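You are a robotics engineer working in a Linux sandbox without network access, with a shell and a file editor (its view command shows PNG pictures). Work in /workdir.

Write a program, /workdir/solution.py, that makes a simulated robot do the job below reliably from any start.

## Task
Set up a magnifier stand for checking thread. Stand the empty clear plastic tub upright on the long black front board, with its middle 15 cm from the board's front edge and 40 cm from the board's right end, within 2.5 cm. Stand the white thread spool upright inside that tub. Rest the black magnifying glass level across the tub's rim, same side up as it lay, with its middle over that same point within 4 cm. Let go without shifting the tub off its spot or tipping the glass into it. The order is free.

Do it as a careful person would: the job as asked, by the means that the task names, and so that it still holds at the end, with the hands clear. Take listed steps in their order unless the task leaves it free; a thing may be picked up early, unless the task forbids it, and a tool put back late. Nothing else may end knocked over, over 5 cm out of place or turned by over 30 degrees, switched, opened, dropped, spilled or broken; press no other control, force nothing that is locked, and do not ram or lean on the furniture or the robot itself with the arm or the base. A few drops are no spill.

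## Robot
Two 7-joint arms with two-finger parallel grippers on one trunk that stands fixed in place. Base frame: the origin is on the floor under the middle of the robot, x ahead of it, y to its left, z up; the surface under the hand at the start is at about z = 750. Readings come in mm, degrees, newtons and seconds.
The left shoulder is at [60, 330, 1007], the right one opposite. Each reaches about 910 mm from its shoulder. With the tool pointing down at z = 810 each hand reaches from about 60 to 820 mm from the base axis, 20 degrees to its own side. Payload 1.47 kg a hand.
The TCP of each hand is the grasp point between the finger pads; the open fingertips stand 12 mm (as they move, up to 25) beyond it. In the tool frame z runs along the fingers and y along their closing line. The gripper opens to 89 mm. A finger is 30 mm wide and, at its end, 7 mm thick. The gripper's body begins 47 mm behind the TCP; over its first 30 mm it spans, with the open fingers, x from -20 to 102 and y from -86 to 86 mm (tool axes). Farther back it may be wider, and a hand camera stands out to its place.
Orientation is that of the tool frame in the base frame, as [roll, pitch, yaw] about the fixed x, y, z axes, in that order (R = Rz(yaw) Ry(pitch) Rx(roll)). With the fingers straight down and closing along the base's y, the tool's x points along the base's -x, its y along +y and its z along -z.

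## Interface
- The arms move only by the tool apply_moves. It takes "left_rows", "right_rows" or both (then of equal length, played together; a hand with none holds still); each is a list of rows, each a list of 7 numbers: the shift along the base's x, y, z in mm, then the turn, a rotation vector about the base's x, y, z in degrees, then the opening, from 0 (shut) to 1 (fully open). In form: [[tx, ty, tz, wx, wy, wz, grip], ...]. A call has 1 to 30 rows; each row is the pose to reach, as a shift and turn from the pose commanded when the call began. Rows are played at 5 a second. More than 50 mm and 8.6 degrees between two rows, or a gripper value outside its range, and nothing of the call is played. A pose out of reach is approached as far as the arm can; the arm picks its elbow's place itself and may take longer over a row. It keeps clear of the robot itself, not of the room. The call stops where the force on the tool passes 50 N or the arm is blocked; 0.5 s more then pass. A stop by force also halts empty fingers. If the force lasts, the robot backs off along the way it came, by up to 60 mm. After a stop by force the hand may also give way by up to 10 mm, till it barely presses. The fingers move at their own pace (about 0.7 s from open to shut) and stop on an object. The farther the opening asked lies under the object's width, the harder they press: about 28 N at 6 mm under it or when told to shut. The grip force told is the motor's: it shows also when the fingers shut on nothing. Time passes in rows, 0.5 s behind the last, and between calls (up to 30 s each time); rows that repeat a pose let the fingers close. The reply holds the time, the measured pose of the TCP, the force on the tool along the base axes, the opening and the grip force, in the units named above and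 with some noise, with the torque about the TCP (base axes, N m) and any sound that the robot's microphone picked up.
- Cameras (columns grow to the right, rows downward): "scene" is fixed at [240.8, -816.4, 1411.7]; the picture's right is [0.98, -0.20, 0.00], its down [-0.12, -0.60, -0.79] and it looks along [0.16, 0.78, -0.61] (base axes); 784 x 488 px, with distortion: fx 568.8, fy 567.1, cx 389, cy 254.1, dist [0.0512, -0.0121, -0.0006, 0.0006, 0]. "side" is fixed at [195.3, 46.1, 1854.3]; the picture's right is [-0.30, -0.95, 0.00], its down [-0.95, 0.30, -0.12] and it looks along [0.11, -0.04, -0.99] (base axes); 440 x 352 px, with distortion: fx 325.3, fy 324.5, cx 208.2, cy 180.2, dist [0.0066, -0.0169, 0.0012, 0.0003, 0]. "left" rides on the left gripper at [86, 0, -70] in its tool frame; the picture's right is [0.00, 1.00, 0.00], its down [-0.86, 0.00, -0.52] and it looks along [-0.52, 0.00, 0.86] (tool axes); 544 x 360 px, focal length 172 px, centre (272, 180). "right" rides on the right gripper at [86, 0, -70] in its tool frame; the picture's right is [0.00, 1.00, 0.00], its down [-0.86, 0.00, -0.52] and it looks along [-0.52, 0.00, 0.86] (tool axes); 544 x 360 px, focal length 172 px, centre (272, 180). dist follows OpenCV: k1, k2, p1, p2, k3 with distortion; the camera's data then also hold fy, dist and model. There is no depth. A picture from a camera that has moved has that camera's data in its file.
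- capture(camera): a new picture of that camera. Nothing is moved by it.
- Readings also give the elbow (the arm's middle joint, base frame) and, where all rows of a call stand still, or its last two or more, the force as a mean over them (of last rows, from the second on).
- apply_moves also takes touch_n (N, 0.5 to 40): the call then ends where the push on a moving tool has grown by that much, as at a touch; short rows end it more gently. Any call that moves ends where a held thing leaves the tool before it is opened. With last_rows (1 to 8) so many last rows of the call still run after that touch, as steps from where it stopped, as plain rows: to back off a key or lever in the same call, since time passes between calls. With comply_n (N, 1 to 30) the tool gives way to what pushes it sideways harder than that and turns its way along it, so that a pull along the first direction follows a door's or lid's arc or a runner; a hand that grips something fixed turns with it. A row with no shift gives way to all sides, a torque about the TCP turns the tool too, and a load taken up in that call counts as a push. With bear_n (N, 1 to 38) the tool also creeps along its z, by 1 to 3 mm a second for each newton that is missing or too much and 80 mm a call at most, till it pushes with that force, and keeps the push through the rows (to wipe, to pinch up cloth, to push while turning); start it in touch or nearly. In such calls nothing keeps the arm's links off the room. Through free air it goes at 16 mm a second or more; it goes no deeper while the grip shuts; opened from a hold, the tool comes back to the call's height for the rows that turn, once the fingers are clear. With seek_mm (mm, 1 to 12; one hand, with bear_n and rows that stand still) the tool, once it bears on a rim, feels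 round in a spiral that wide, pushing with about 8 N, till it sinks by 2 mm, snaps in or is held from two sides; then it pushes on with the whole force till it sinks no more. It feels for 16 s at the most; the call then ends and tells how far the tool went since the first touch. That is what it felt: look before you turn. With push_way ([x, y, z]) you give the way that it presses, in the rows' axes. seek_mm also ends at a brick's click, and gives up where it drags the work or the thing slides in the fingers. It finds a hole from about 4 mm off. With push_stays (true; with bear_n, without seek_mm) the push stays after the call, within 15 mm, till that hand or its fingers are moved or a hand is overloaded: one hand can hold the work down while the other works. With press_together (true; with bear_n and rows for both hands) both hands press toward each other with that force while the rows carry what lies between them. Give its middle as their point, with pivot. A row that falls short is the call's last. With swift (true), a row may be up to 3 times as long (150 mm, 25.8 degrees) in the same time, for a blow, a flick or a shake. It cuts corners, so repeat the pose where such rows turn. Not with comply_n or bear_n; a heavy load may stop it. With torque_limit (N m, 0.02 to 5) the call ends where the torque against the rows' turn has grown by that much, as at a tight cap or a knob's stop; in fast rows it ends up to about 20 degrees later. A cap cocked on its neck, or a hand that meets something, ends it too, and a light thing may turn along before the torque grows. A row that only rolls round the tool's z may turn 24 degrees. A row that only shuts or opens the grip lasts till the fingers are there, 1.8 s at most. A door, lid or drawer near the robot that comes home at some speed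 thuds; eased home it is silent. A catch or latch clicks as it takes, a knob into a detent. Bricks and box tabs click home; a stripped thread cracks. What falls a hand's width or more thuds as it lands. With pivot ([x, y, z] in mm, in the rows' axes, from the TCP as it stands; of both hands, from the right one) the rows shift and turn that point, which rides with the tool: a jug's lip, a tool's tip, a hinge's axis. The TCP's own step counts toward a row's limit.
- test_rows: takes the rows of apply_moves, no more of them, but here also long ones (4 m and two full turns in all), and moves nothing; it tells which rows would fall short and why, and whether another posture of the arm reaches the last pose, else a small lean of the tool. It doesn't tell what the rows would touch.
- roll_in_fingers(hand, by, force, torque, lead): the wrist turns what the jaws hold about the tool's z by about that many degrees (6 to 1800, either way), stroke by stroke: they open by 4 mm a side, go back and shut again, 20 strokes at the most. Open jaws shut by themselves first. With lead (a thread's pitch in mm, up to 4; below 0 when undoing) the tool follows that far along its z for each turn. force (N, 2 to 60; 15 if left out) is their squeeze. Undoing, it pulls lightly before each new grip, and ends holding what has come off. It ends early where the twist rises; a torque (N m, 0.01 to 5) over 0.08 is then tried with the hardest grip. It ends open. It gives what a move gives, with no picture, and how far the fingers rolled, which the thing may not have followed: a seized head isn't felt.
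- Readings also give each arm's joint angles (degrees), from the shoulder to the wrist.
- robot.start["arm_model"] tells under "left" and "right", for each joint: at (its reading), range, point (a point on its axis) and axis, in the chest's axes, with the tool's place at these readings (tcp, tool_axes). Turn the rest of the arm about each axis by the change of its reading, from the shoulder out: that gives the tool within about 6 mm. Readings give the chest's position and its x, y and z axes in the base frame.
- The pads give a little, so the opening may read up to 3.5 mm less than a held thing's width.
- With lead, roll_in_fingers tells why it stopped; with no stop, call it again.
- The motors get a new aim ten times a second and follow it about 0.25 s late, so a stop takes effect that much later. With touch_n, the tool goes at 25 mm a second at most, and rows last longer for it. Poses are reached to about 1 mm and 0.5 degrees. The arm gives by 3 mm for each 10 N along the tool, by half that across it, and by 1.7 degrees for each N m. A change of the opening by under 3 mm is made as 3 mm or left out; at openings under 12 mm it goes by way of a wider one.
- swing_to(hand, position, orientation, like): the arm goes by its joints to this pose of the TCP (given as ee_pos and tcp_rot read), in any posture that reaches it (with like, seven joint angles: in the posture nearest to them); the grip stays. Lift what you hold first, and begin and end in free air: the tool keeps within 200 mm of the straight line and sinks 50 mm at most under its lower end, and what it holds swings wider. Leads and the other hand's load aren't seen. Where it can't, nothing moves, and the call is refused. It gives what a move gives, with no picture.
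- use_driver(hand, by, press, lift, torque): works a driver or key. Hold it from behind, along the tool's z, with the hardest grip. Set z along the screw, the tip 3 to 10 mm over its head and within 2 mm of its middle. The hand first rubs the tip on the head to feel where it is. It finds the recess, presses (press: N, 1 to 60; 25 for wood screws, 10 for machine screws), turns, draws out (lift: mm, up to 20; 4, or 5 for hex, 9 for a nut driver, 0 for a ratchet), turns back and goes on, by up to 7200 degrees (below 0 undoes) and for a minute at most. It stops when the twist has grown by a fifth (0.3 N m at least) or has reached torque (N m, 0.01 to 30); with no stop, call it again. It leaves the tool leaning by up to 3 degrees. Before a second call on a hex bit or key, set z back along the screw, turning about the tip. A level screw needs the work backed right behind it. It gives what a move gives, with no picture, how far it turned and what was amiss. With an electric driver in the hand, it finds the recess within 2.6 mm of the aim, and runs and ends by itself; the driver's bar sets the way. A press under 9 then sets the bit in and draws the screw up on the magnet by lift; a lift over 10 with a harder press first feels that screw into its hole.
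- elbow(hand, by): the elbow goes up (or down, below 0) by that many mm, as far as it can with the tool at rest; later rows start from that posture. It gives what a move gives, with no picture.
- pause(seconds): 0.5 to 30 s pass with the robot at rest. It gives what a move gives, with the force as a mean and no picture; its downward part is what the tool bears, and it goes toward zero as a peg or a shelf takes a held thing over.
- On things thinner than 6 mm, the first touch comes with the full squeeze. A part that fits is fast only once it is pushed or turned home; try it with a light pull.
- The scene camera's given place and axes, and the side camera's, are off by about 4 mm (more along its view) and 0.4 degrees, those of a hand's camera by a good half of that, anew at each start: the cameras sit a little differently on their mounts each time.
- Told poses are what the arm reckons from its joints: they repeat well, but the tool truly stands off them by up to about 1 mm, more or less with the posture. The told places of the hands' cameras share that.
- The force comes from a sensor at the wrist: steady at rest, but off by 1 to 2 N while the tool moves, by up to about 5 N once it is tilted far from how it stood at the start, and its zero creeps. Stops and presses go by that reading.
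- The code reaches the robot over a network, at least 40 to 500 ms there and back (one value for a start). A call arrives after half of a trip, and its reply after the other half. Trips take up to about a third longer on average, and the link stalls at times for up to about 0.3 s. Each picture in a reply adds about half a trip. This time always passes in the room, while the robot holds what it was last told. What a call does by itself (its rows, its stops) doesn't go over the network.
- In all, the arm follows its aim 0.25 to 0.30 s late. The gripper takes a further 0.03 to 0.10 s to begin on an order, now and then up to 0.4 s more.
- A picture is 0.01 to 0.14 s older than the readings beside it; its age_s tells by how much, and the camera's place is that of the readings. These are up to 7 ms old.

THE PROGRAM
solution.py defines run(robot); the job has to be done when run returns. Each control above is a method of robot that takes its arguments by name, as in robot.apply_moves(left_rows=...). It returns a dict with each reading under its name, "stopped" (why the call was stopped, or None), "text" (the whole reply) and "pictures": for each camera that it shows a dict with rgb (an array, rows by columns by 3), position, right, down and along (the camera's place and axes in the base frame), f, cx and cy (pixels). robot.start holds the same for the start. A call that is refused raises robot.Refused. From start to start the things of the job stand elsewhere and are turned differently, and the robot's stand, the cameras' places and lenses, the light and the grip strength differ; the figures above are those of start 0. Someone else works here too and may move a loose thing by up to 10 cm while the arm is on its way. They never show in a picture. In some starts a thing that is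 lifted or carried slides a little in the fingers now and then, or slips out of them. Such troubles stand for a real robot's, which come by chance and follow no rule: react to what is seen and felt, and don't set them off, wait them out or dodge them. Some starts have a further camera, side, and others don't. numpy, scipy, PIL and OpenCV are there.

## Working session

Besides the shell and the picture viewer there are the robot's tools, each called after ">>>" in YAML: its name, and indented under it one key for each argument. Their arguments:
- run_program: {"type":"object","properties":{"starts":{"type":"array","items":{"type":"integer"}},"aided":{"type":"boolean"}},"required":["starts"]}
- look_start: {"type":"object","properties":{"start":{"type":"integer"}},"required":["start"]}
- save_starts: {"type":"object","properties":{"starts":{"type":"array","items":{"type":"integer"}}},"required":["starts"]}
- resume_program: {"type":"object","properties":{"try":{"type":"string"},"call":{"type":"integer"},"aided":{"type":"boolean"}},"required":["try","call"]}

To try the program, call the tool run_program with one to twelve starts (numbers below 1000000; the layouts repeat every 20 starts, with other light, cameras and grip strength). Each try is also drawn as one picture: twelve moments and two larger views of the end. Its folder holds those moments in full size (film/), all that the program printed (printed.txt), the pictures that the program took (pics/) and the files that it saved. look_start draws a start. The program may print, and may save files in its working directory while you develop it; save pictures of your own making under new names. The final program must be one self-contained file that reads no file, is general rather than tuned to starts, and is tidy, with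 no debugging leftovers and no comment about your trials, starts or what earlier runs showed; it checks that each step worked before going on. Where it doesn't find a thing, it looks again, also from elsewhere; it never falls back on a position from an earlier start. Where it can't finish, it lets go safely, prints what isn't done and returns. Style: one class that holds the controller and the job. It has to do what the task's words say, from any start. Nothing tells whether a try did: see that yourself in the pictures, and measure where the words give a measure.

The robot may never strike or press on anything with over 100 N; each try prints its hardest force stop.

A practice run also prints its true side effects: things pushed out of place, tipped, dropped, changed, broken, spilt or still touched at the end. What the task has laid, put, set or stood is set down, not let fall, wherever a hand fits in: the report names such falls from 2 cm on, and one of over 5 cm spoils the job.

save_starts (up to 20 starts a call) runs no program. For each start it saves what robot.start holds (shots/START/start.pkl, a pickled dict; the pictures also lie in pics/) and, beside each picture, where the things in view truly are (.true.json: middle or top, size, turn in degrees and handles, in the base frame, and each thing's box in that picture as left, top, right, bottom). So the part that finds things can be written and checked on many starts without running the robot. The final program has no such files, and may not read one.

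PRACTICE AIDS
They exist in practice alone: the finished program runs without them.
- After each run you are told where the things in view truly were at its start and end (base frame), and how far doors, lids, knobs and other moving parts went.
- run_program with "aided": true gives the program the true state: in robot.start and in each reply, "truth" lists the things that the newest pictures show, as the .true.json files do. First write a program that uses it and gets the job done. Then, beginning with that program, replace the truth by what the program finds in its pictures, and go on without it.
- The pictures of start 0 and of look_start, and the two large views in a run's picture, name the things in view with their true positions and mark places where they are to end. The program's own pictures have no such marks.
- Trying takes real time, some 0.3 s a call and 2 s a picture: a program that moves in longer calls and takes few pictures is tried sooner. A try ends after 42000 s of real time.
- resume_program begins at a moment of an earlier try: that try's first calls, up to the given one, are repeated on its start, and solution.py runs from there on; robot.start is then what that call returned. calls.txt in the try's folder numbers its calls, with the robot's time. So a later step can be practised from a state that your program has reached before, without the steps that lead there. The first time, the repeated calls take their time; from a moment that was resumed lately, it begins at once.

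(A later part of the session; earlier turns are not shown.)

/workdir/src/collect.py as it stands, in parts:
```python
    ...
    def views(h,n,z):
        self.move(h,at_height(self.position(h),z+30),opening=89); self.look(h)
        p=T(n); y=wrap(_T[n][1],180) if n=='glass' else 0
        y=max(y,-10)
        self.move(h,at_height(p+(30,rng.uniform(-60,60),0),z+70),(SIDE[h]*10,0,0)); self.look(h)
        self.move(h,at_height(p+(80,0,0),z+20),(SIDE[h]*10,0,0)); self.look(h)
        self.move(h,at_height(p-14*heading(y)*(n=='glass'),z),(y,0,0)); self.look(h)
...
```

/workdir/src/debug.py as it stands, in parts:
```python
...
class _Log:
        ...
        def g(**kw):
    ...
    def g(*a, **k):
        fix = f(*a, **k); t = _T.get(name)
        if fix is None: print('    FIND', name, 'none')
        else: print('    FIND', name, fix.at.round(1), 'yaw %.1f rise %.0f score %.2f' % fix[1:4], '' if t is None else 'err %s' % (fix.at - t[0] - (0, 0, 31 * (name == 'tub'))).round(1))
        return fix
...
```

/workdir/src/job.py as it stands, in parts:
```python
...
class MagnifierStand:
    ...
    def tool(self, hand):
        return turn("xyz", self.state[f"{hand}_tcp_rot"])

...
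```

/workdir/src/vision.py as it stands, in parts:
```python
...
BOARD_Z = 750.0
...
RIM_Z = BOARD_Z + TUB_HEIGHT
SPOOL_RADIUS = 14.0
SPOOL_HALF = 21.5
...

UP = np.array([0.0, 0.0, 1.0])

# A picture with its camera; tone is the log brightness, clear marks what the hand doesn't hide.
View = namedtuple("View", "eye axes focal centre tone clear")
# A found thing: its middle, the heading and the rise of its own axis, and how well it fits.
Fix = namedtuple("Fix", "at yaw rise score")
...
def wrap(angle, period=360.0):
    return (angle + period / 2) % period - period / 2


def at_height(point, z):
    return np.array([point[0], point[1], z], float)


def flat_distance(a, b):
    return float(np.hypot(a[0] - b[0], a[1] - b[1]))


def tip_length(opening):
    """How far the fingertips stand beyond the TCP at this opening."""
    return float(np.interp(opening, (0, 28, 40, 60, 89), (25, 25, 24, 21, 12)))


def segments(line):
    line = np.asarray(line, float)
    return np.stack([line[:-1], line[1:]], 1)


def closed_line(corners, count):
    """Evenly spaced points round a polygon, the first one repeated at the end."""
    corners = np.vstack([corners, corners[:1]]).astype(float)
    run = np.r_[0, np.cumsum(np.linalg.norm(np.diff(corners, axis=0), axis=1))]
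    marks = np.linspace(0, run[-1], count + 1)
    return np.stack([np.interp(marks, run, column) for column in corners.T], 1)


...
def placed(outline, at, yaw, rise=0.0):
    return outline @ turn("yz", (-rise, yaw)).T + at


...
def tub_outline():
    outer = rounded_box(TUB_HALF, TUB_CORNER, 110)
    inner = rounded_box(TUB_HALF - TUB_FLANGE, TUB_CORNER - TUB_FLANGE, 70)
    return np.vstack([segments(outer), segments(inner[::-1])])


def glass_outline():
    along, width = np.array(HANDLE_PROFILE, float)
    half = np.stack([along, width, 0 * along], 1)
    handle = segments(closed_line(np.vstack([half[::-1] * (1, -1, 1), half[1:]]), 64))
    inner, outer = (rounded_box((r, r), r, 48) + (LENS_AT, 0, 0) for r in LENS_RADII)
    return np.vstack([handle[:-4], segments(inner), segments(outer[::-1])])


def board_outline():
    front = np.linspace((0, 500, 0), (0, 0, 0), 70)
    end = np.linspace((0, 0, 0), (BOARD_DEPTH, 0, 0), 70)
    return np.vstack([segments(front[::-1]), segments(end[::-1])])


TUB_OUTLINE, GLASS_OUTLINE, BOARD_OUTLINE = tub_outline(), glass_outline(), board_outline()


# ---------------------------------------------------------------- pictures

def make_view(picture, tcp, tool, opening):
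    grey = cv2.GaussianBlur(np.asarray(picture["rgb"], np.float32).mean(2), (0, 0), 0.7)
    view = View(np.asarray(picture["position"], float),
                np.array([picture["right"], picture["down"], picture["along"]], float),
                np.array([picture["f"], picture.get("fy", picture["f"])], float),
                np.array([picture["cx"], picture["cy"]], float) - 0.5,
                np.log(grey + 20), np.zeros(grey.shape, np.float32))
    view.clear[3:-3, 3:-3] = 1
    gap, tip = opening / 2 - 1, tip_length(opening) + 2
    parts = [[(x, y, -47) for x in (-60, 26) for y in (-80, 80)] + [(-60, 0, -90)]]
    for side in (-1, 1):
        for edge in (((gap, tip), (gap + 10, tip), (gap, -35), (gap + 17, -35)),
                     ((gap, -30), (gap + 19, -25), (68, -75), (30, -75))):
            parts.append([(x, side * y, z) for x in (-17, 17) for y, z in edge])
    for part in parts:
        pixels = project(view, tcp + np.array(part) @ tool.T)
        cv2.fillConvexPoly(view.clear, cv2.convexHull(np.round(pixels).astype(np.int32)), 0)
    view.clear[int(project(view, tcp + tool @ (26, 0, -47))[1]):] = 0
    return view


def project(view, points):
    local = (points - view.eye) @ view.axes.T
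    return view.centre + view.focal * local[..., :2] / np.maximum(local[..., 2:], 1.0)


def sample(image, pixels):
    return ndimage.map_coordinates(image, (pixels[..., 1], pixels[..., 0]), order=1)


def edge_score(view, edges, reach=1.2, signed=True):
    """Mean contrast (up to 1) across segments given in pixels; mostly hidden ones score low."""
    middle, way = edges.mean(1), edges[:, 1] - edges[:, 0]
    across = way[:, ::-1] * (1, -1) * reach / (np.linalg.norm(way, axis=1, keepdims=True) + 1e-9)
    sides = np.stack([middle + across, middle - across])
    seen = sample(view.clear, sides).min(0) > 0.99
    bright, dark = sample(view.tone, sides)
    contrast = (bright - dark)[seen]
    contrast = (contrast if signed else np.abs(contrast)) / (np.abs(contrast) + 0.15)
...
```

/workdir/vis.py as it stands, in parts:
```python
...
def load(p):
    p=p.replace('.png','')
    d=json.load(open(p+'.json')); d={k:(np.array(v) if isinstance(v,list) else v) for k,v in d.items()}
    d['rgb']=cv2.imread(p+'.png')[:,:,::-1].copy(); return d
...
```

View /workdir/v/a.png

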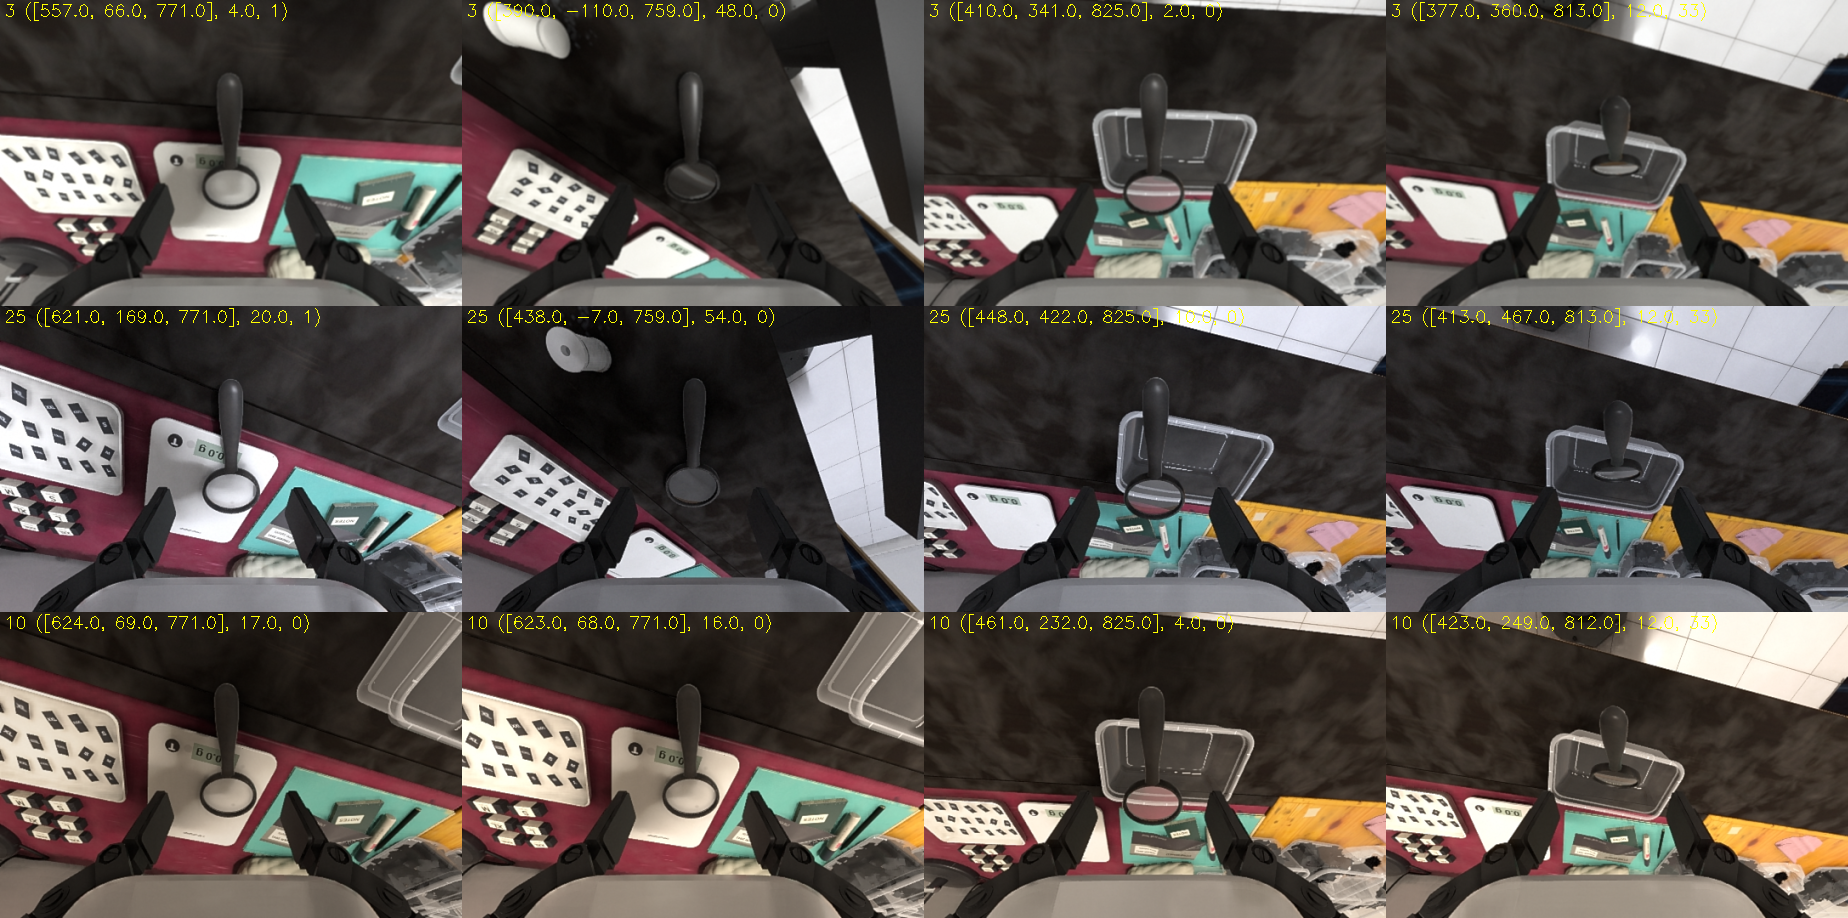

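```bash
cd /workdir; python3 - <<'E'
s=open('src/vision.py').read()
a=s.index('# ---------------------------------------------------------------- pictures')
s=s[:a]+'''# ---------------------------------------------------------------- pictures

def make_view(picture, tcp, tool, opening):
    rgb = cv2.GaussianBlur(np.asarray(picture["rgb"], np.float32), (0, 0), 0.7)
    view = View(np.asarray(picture["position"], float),
                np.array([picture["right"], picture["down"], picture["along"]], float),
                np.array([picture["f"], picture.get("fy", picture["f"])], float),
                np.array([picture["cx"], picture["cy"]], float) - 0.5,
                np.log(rgb.min(2) + 20), np.log(rgb.max(2) + 20),
                np.zeros(rgb.shape[:2], np.float32))
    view.clear[3:int(project(view, tcp + tool @ (26, 0, -47))[1]), 3:-3] = 1
    gap, tip = opening / 2 - 1, tip_length(opening) + 2
    finger = ((gap, tip), (gap + 10, tip), (gap, -35), (gap + 17, -35))
    link = ((gap, -30), (gap + 19, -25), (68, -75), (30, -75))
    return hide(view, [tcp + np.array([(x, side * y, z) for x in (-17, 17) for y, z in part]) @ tool.T
                       for side in (-1, 1) for part in (finger, link)])


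def hide(view, bodies):
    """The view without what lies behind these convex bodies, each given by its corners."""
    clear = view.clear.copy()
    for corners in bodies:
        pixels = np.round(project(view, corners)).astype(np.int32)
        cv2.fillConvexPoly(clear, cv2.convexHull(pixels), 0)
    return view._replace(clear=clear)


def project(view, points):
    local = (points - view.eye) @ view.axes.T
    return view.centre + view.focal * local[..., :2] / np.maximum(local[..., 2:], 1.0)


def slide_to(view, points, z):
    """Points moved along their lines of sight to the height z."""
    sight = points - view.eye
    return view.eye + sight * (z - view.eye[2]) / sight[..., 2:]


def sample(image, pixels):
    return ndimage.map_coordinates(image, (pixels[..., 1], pixels[..., 0]), order=1)


def probe(view, tone, edges, reach):
    """For segments in pixels: the tone left, right, ahead and behind, and whether they are seen."""
    way = edges[:, 1] - edges[:, 0]
    way = way * reach / (np.linalg.norm(way, axis=1, keepdims=True) + 1e-9)
    across = way[:, ::-1] * (1, -1)
    pixels = edges.mean(1) + np.stack([across, -across, way, -way])
    return (*sample(tone, pixels), sample(view.clear, pixels).min(0) > 0.99)


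def mean_seen(values, seen, least=0.7):
    """The mean over what is seen, reduced where less than that share is."""
    return float(values[seen].sum() / max(seen.sum(), least * len(seen)))


def edge_score(view, tone, edges, reach, least=0.7):
    bright, dark, _, _, seen = probe(view, tone, edges, reach)
    return mean_seen((bright - dark) / (np.abs(bright - dark) + 0.15), seen, least)


def silhouette(view, edges, thick):
    """Pixels of the outline of a dark thing with sides 2 * thick high (below 0 for a bright
    thing): the top of a side shows on the far side, its foot on the near side."""
    way, sight = edges[:, 1] - edges[:, 0], edges[:, 0] - view.eye
    away = np.cross(way, sight)[:, 2] / np.linalg.norm(way, axis=1) / np.linalg.norm(sight, axis=1)
    return project(view, edges + thick * np.tanh(4 * away)[:, None, None] * UP)


def climb(score, start, steps):
    """The parameters near start at which score(parameters, reach) peaks, and that peak."""
    best = np.asarray(start, float)
    for reach, scale in ((2.5, 1.0), (1.2, 0.5)):
        simplex = np.vstack([best, best + np.diag(steps) * scale])
        result = optimize.minimize(lambda p: -score(p, reach), best, method="Nelder-Mead",
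                                   options={"initial_simplex": simplex, "xatol": 0.2,
                                            "fatol": 2e-3, "maxfev": 60 * len(best)})
        best = result.x
    return best, -float(result.fun)


def plan(view, tone, z, region, pad, cell):
    """The picture redrawn on the level plane at z: cell positions, tone and where it is seen."""
    x, y = (np.arange(low - pad * cell, high + pad * cell, cell) for low, high in zip(*region))
    grid = np.stack(np.meshgrid(x, y, [z], indexing="ij"), -1)[:, :, 0]
    pixels = project(view, grid)
    return grid, sample(tone, pixels), sample(view.clear, pixels) > 0.99


def peaks(image, size, count):
    rows, columns = np.nonzero((image == ndimage.maximum_filter(image, size)) & (image > 0))
    order = np.argsort(-image[rows, columns])[:count]
    return list(zip(rows[order], columns[order]))


def scan(view, tone, outline, z, region, yaws, rise=0.0, cell=2.0, signed=True):
    """Likely poses, best first, of an outline whose origin lies in region at the height z."""
    middle = at_height(np.mean(region, 0), z)
    shapes = [slide_to(view, placed(outline, middle, yaw, rise), z) - middle for yaw in yaws]
    pad = int(np.abs(shapes).max() / cell) + 2
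    grid, flat, seen = plan(view, tone, z, region, pad, cell)
    slope = np.gradient(cv2.GaussianBlur(flat, (0, 0), 0.8))
    slope = (slope[0] + 1j * slope[1]) * ndimage.binary_erosion(seen, iterations=2)
    power, faint = (1, 0.04) if signed else (2, 0.015)
    field = np.exp(1j * power * np.angle(slope)) * np.abs(slope) / (np.abs(slope) + faint)
    field = np.dstack([field.real, field.imag]).astype(np.float32)
    found = []
    for yaw, edges in zip(yaws, shapes):
        way = edges[:, 1] - edges[:, 0]
        normal = power * np.arctan2(way[:, 0], -way[:, 1])
        cells = np.round(edges.mean(1)[:, :2] / cell).astype(int) + pad
        stencil = np.zeros((2 * pad + 1, 2 * pad + 1, 2), np.float32)
        np.add.at(stencil, tuple(cells.T), np.stack([np.cos(normal), np.sin(normal)], 1))
        match = cv2.matchTemplate(field, stencil, cv2.TM_CCORR)
        found += [Fix(grid[i + pad, j + pad], yaw, rise, match[i, j]) for i, j in peaks(match, 7, 4)]
    return ranked(found)


def ranked(fixes):
    return sorted(fixes, key=lambda fix: -fix.score)


def distinct(fixes, count):
    kept = []
    for fix in fixes:
        if len(kept) < count and all(flat_distance(fix.at, other.at) > 12
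                                     or abs(wrap(fix.yaw - other.yaw)) > 10 for other in kept):
            kept.append(fix)
    return kept


def best_of(fixes, least):
    return next((fix for fix in ranked(fixes) if fix.score >= least), None)


def refine(view, score, start, free_z=0.0, free_rise=0.0):
    """Fit a pose near start. Its height and rise may change by up to free_z and free_rise."""
    def pose(p):
        at = slide_to(view, at_height(p, start.at[2]), start.at[2] + free_z * np.tanh(p[3] / 8))
        return at, p[2], start.rise + free_rise * np.tanh(p[4] / 8)
    p, value = climb(lambda p, reach: score(view, *pose(p), reach),
                     (*start.at[:2], start.yaw, 0, 0), (3, 3, 2, 3, 3))
    return Fix(*pose(p), value)


def around(point, radius):
    return np.asarray(point)[:2] - radius, np.asarray(point)[:2] + radius


# ---------------------------------------------------------------- finding things

def board_score(view, at, yaw, rise, reach):
    edges = project(view, placed(BOARD_OUTLINE, at, yaw))
    scores = [edge_score(view, view.light, edge, reach) for edge in np.split(edges, 2)]
    return 0.8 * min(scores) + 0.2 * max(scores)


def find_board(view, region):
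    """The board's front right corner; its yaw heads from the front edge to the back."""
    starts = scan(view, view.light, BOARD_OUTLINE, BOARD_Z, region, np.arange(-20.0, 21), cell=4.0)
    return best_of([refine(view, board_score, start) for start in distinct(starts, 4)], 0.55)


def tub_score(view, at, yaw, rise, reach):
    return edge_score(view, view.white, silhouette(view, placed(TUB_OUTLINE, at, yaw), -2), reach)


def find_tub(view, region):
    """The middle of the tub's rim; its yaw heads across the tub."""
    starts = scan(view, view.white, TUB_OUTLINE, RIM_Z - 1, region, np.arange(-90.0, 90, 3))
    return best_of([refine(view, tub_score, start, 10) for start in distinct(starts, 3)], TUB_LEAST)


def glass_score(view, at, yaw, rise, reach):
    """Edges of either sign count, as the glass may lie on black, if their inner side is dark."""
    edges = silhouette(view, placed(GLASS_OUTLINE, at, yaw, rise), 4)
    outer, inner, ahead, behind, seen = probe(view, view.light, edges, reach)
    spine = sample(view.light, project(view, placed(GLASS_SPINE, at, yaw, rise)))
    body = min(np.median(spine), np.log(140))
    across, along = np.abs(outer - inner), np.abs(ahead - behind)
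    darkness = np.clip(1 - (np.minimum(inner, outer + 0.5) - body - 0.25) / 0.5, 0, 1)
    fit = darkness * (across - along) / (across + along + 0.06)
    return mean_seen(fit, seen, 0.8) - 0.5 * float(np.mean(np.abs(spine - body)))


def find_glass(view, region, z, rise=0.0):
    """The middle of the glass, near the height z; its yaw heads from the handle to the lens."""
    starts = scan(view, view.light, GLASS_OUTLINE, z, region, np.arange(-180.0, 180, 3), rise,
                  signed=False)
    starts = ranked(fix._replace(score=glass_score(view, *fix[:3], 1.8)) for fix in starts[:300])
    return best_of([refine(view, glass_score, start, 15, 10) for start in distinct(starts, 4)],
                   GLASS_LEAST)


def spool_score(view, at, yaw, rise, reach):
    pixels = project(view, placed(SPOOL_CORNERS, at, yaw, rise)).astype(np.float32)
    hull = cv2.convexHull(pixels, clockwise=True)[:, 0]
    return edge_score(view, view.white, segments(closed_line(hull, 48)), reach, 0.5)


def fit_spool(views, near, floor, lying):
    """The spool's best pose, standing or lying, about the line of sight through near."""
    z, rise = (floor + SPOOL_RADIUS, 0.0) if lying else (floor + SPOOL_HALF, 90.0)

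    def score(p, reach):
        return np.mean([spool_score(view, at_height(p, z), p[2], rise, reach) for view in views])
    starts = [(*slide_to(views[0], near, floor + height)[:2], yaw) for height in range(2, 46, 6)
              for yaw in (range(0, 180, 20) if lying else (0,))]
    p, value = climb(score, max(starts, key=lambda p: score(p, 3.0)), (4, 4, 10))
    return Fix(at_height(p, z), p[2] * lying, rise, value)


def bright_spots(view, region, count=6):
    """Places in region with something small and white at the spool's height."""
    pad = 20
    grid, flat, seen = plan(view, view.white, BOARD_Z + 20, region, pad, 2.0)
    weight = seen.astype(np.float32)
    near, wide = (cv2.GaussianBlur(flat * weight, (0, 0), blur)
                  / (cv2.GaussianBlur(weight, (0, 0), blur) + 1e-6) for blur in (4, 10))
    spots = peaks(((near - wide) * seen)[pad:-pad, pad:-pad], 11, count)
    return [grid[i + pad, j + pad] for i, j in spots]


def find_spool(view, region, floor=BOARD_Z):
    """The middle of the spool; its rise is 90 if it stands, and 0 if it lies along its yaw."""
    return best_of([fit_spool([view], spot, floor, lying) for spot in bright_spots(view, region)
                    for lying in (False, True)], SPOOL_LEAST)
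'''
s=s.replace('''# A picture with its camera; tone is the log brightness, clear marks what the hand doesn't hide.
View = namedtuple("View", "eye axes focal centre tone clear")''','''# A picture with its camera. white and light are the logs of its weakest and its strongest colour,
# and clear marks what the hand doesn't hide.
View = namedtuple("View", "eye axes focal centre white light clear")''')
s=s.replace('''UP = np.array''','''TUB_LEAST, SPOOL_LEAST, GLASS_LEAST = 0, 0, -1

UP = np.array''')
s=s.replace('''    front = np.linspace((0, 500, 0)''','''    front = np.linspace((0, 400, 0)''')
s=s.replace('''tub_outline(), glass_outline(), board_outline()
''','''tub_outline(), glass_outline(), board_outline()
GLASS_SPINE = np.array([(along, across, 0) for along in range(-85, 10, 6) for across in (-4, 4)], float)
SPOOL_CORNERS = np.array([(end, SPOOL_RADIUS * np.cos(a), SPOOL_RADIUS * np.sin(a))
                          for end in (-SPOOL_HALF, SPOOL_HALF)
                          for a in np.radians(np.arange(0, 360, 15))])
''')
open('src/vision.py','w').write(s)
E
cat > offg.py <<'E'
import sys,pickle,time,glob; sys.path.insert(0,'src')
from vision import *
A=np.array
for f in sys.argv[1:]:
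    V=pickle.load(open(f+'/views.pkl','rb'))
    for k,(p,a,T) in enumerate(V):
        if 'glass' not in T: continue
        v=make_view(p,*a); g=A(T['glass'][0]); y=T['glass'][1]; tilt=T['glass'][2]
        if flat_distance(g,v.eye)>300 or a[0][2]-g[2]<40: continue
        rise=-33 if tilt>20 else 0
        z=g[2] if g[2]>800 else 766
        reg=around(g+(20,-20,0),90)
        fx=find_glass(v,reg,z,rise)
        c=np.array([(u,w,0) for u in (-100,100) for w in (-10,10)]+[(53,-45,0),(53,45,0)])
        fo=find_glass(v,around(g+(0,-170,0),80),z,rise); fo2=find_glass(v,around(g+(0,170,0),80),z,rise)
        alt=find_glass(v,reg,813 if not rise else 825,-33-rise).score if g[2]>800 else 0
        e=fx.at-g
        print(f[-7:],k,'z',int(g[2]),'h',int(a[0][2]-g[2]),'err %4.0f %4.0f %4.0f yaw %4.0f rise %3.0f score %.2f false %.2f alt %.2f'%(*e,wrap(fx.yaw-y),fx.rise,fx.score,max(fo.score if fo else 0,fo2.score if fo2 else 0),alt),'BAD' if np.hypot(*e[:2])>12 or abs(wrap(fx.yaw-y))>6 else '',flush=True)
E
(python3 offg.py runs/007_start3 runs/007_start25 > v/o1.txt &  python3 offg.py runs/007_start10 runs/007_start4 > v/o2.txt; wait); cat v/o1.txt v/o2.txt
```

```text
_start3 10 z 772 h 159 err    8   -3   -3 yaw    0 rise   3 score 0.61 false 0.28 alt 0.00 
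_start3 11 z 772 h 76 err    5   -2   -2 yaw    0 rise   4 score 0.61 false 0.27 alt 0.00 
_start3 13 z 771 h 119 err    1   -2    5 yaw    0 rise  -0 score 0.57 false 0.27 alt 0.00 
_start3 14 z 771 h 158 err    3   -2    5 yaw    0 rise  -0 score 0.62 false 0.29 alt 0.00 
_start3 15 z 771 h 110 err   98  -30    5 yaw  138 rise  -1 score 0.45 false 0.25 alt 0.00 BAD
_start3 16 z 771 h 88 err    2   -2    5 yaw    0 rise  -0 score 0.56 false 0.28 alt 0.00 
_start3 17 z 771 h 77 err   13   -2    2 yaw   -0 rise  -3 score 0.35 false 0.31 alt 0.00 BAD
_start3 19 z 759 h 130 err    3   -0    9 yaw    0 rise  -3 score 0.46 false 0.34 alt 0.00 
_start3 20 z 759 h 171 err    1   -4    5 yaw    0 rise   2 score 0.44 false 0.31 alt 0.00 
_start3 21 z 759 h 121 err   16  -11    8 yaw   18 rise  -1 score 0.36 false 0.27 alt 0.00 BAD
_start3 22 z 759 h 101 err    2   -2    9 yaw    0 rise  -2 score 0.40 false 0.33 alt 0.00 
_start3 23 z 759 h 76 err   10    7    2 yaw    0 rise  -2 score 0.46 false 0.22 alt 0.00 BAD
_start3 25 z 825 h 104 err    2   -2    1 yaw   -0 rise   1 score 0.53 false 0.20 alt 0.33 
_start3 26 z 825 h 145 err    6   -0    1 yaw    0 rise  -4 score 0.42 false 0.22 alt 0.22 
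_start3 27 z 825 h 94 err  101  -31   -3 yaw  143 rise   1 score 0.35 false 0.22 alt 0.18 BAD
_start3 28 z 825 h 74 err    1   -1    3 yaw   -1 rise   0 score 0.50 false 0.22 alt 0.25 
_start3 29 z 825 h 77 err    1   -2    1 yaw   -0 rise   2 score 0.50 false 0.22 alt 0.18 
_start3 31 z 813 h 127 err   76   14   15 yaw   -9 rise -43 score 0.64 false 0.21 alt 0.16 BAD
_start3 32 z 813 h 165 err    4   -1    4 yaw    1 rise -34 score 0.39 false 0.22 alt 0.24 
_start3 33 z 813 h 117 err   25   37    6 yaw   80 rise -33 score 0.20 false 0.19 alt 0.24 BAD
_start3 34 z 813 h 96 err   -0   -2    8 yaw   -0 rise -32 score 0.42 false 0.23 alt 0.16 
start25 8 z 772 h 158 err    5   -1   -3 yaw   -0 rise   1 score 0.70 false 0.28 alt 0.00 
start25 9 z 772 h 76 err    3   -1   -4 yaw   -1 rise   2 score 0.71 false 0.27 alt 0.00 
start25 11 z 771 h 119 err    2    0    1 yaw   -0 rise  -0 score 0.66 false 0.25 alt 0.00 
start25 12 z 771 h 158 err    1    1    1 yaw   -0 rise  -0 score 0.66 false 0.25 alt 0.00 
start25 13 z 771 h 108 err   91   56   -2 yaw -156 rise   1 score 0.36 false 0.25 alt 0.00 BAD
start25 14 z 771 h 89 err    2    1    1 yaw   -0 rise   1 score 0.67 false 0.22 alt 0.00 
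start25 15 z 771 h 77 err    4    1   -2 yaw    0 rise   1 score 0.58 false 0.23 alt 0.00 
start25 17 z 759 h 130 err    2    2    7 yaw   -0 rise   0 score 0.49 false 0.37 alt 0.00 
start25 18 z 759 h 170 err    1   -1    3 yaw    0 rise   3 score 0.53 false 0.34 alt 0.00 
start25 19 z 759 h 120 err    5    0    1 yaw    2 rise  -0 score 0.48 false 0.36 alt 0.00 
start25 20 z 759 h 102 err    4    2    5 yaw   -1 rise  -3 score 0.53 false 0.39 alt 0.00 
start25 21 z 759 h 76 err    2    1    3 yaw   -1 rise  -0 score 0.51 false 0.17 alt 0.00 
start25 23 z 825 h 104 err   69  -42    1 yaw   97 rise  -1 score 0.45 false 0.21 alt 0.31 BAD
start25 24 z 825 h 145 err    0    1    1 yaw   -0 rise   0 score 0.45 false 0.26 alt 0.19 
start25 25 z 825 h 94 err   97  -22   -3 yaw  132 rise   3 score 0.36 false 0.23 alt 0.17 BAD
start25 26 z 825 h 75 err    0   -0   -1 yaw   -0 rise   2 score 0.53 false 0.16 alt 0.51 
start25 27 z 825 h 77 err   -0    1   -0 yaw   -0 rise   1 score 0.53 false 0.25 alt 0.61 
start25 29 z 813 h 127 err    6    3   -1 yaw    1 rise -33 score 0.30 false 0.21 alt 0.28 
start25 30 z 813 h 166 err    3    2    1 yaw   -0 rise -31 score 0.40 false 0.18 alt 0.22 
start25 31 z 813 h 116 err   76   26   -2 yaw   71 rise -25 score 0.21 false 0.16 alt 0.22 BAD
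start25 32 z 813 h 97 err   95  -12  -15 yaw  -13 rise -43 score 0.56 false 0.19 alt 0.23 BAD
start10 8 z 772 h 159 err    6   -5   -8 yaw    0 rise   2 score 0.73 false 0.26 alt 0.00 
start10 9 z 772 h 76 err    3   -5   -4 yaw    0 rise   1 score 0.69 false 0.25 alt 0.00 
start10 11 z 771 h 118 err    4   -5   -1 yaw   -0 rise   0 score 0.63 false 0.26 alt 0.00 
start10 12 z 771 h 159 err    3   -4   -3 yaw   -1 rise   1 score 0.65 false 0.23 alt 0.00 
start10 13 z 771 h 109 err   24   55   -2 yaw  -73 rise  -0 score 0.44 false 0.25 alt 0.00 BAD
start10 14 z 771 h 89 err    2   -5   -0 yaw   -0 rise   0 score 0.63 false 0.26 alt 0.00 
start10 15 z 771 h 76 err    2   -5   -3 yaw    0 rise   1 score 0.53 false 0.23 alt 0.00 
start10 18 z 771 h 159 err    1   -4   -2 yaw   -1 rise   1 score 0.65 false 0.24 alt 0.00 
start10 19 z 771 h 107 err   24   55    2 yaw  -73 rise  -0 score 0.44 false 0.25 alt 0.00 BAD
start10 20 z 771 h 89 err    2   -5   -0 yaw    0 rise  -0 score 0.61 false 0.26 alt 0.00 
start10 21 z 771 h 76 err    3   -5   -4 yaw    1 rise   3 score 0.54 false 0.27 alt 0.00 
start10 23 z 825 h 105 err   60   53   -2 yaw  -99 rise  -0 score 0.50 false 0.21 alt 0.25 BAD
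start10 24 z 825 h 144 err    4   -4   -4 yaw   -1 rise  -0 score 0.49 false 0.20 alt 0.21 
start10 25 z 825 h 95 err   68   53   -3 yaw -102 rise   3 score 0.36 false 0.26 alt 0.21 BAD
start10 26 z 825 h 74 err    4   -5   -7 yaw    1 rise   2 score 0.58 false 0.22 alt 0.28 
start10 27 z 825 h 77 err    4   -5   -7 yaw    1 rise   3 score 0.54 false 0.19 alt 0.42 
start10 29 z 812 h 127 err   -2   -7   -5 yaw   -1 rise -32 score 0.31 false 0.38 alt 0.18 
start10 30 z 812 h 168 err    2   -2   -0 yaw    0 rise -31 score 0.38 false 0.29 alt 0.22 
start10 31 z 812 h 117 err   79   25    2 yaw   62 rise -30 score 0.20 false 0.32 alt 0.21 BAD
start10 32 z 812 h 98 err    1   -4   -0 yaw    2 rise -28 score 0.32 false 0.55 alt 0.21 
_start4 10 z 772 h 158 err    1   -4   -5 yaw   -0 rise   2 score 0.72 false 0.27 alt 0.00 
_start4 11 z 772 h 76 err   -0   -3   -5 yaw   -0 rise   3 score 0.72 false 0.25 alt 0.00 
_start4 13 z 771 h 119 err   -3   -3   -1 yaw    0 rise   1 score 0.69 false 0.26 alt 0.00 
_start4 14 z 771 h 159 err   -3   -3    3 yaw   -0 rise  -1 score 0.70 false 0.25 alt 0.00 
_start4 15 z 771 h 109 err   97  -30    3 yaw  149 rise  -1 score 0.39 false 0.27 alt 0.00 BAD
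_start4 16 z 771 h 88 err   -3   -3   -2 yaw   -0 rise   2 score 0.68 false 0.25 alt 0.00 
_start4 17 z 771 h 77 err    1   -3   -4 yaw    1 rise   2 score 0.60 false 0.26 alt 0.00 
_start4 19 z 759 h 130 err   -0   -3    5 yaw   -0 rise  -3 score 0.53 false 0.38 alt 0.00 
_start4 20 z 759 h 170 err   -1   -3    4 yaw   -0 rise  -2 score 0.54 false 0.36 alt 0.00 
_start4 21 z 759 h 121 err   -5   66    7 yaw  -81 rise  -3 score 0.40 false 0.29 alt 0.00 BAD
_start4 22 z 759 h 101 err   -2   -5    7 yaw    2 rise  -3 score 0.44 false 0.38 alt 0.00 
_start4 23 z 759 h 77 err   -2   -4    2 yaw   -0 rise  -0 score 0.52 false 0.22 alt 0.00 
_start4 25 z 825 h 105 err   -4   -3    2 yaw   -1 rise  -1 score 0.57 false 0.20 alt 0.19 
_start4 26 z 825 h 145 err   -2   -3   -2 yaw   -1 rise   0 score 0.47 false 0.20 alt 0.22 
_start4 27 z 825 h 95 err    9   30    1 yaw  -40 rise  -3 score 0.37 false 0.23 alt 0.27 BAD
_start4 28 z 825 h 74 err    3   -3  -10 yaw    0 rise   4 score 0.51 false 0.27 alt 0.27 
_start4 29 z 825 h 77 err   -2   -4   -4 yaw    0 rise   2 score 0.52 false 0.22 alt 0.14 
_start4 31 z 813 h 126 err   93   49  -10 yaw   22 rise -37 score 0.31 false 0.36 alt 0.24 BAD
_start4 32 z 813 h 167 err   -1   -4   -1 yaw   -2 rise -32 score 0.42 false 0.18 alt 0.22 
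_start4 33 z 813 h 116 err   68  -36   -2 yaw  -93 rise -31 score 0.23 false 0.15 alt 0.22 BAD
_start4 34 z 813 h 96 err   -4   -4   -4 yaw   -0 rise -33 score 0.32 false 0.50 alt 0.25 
```

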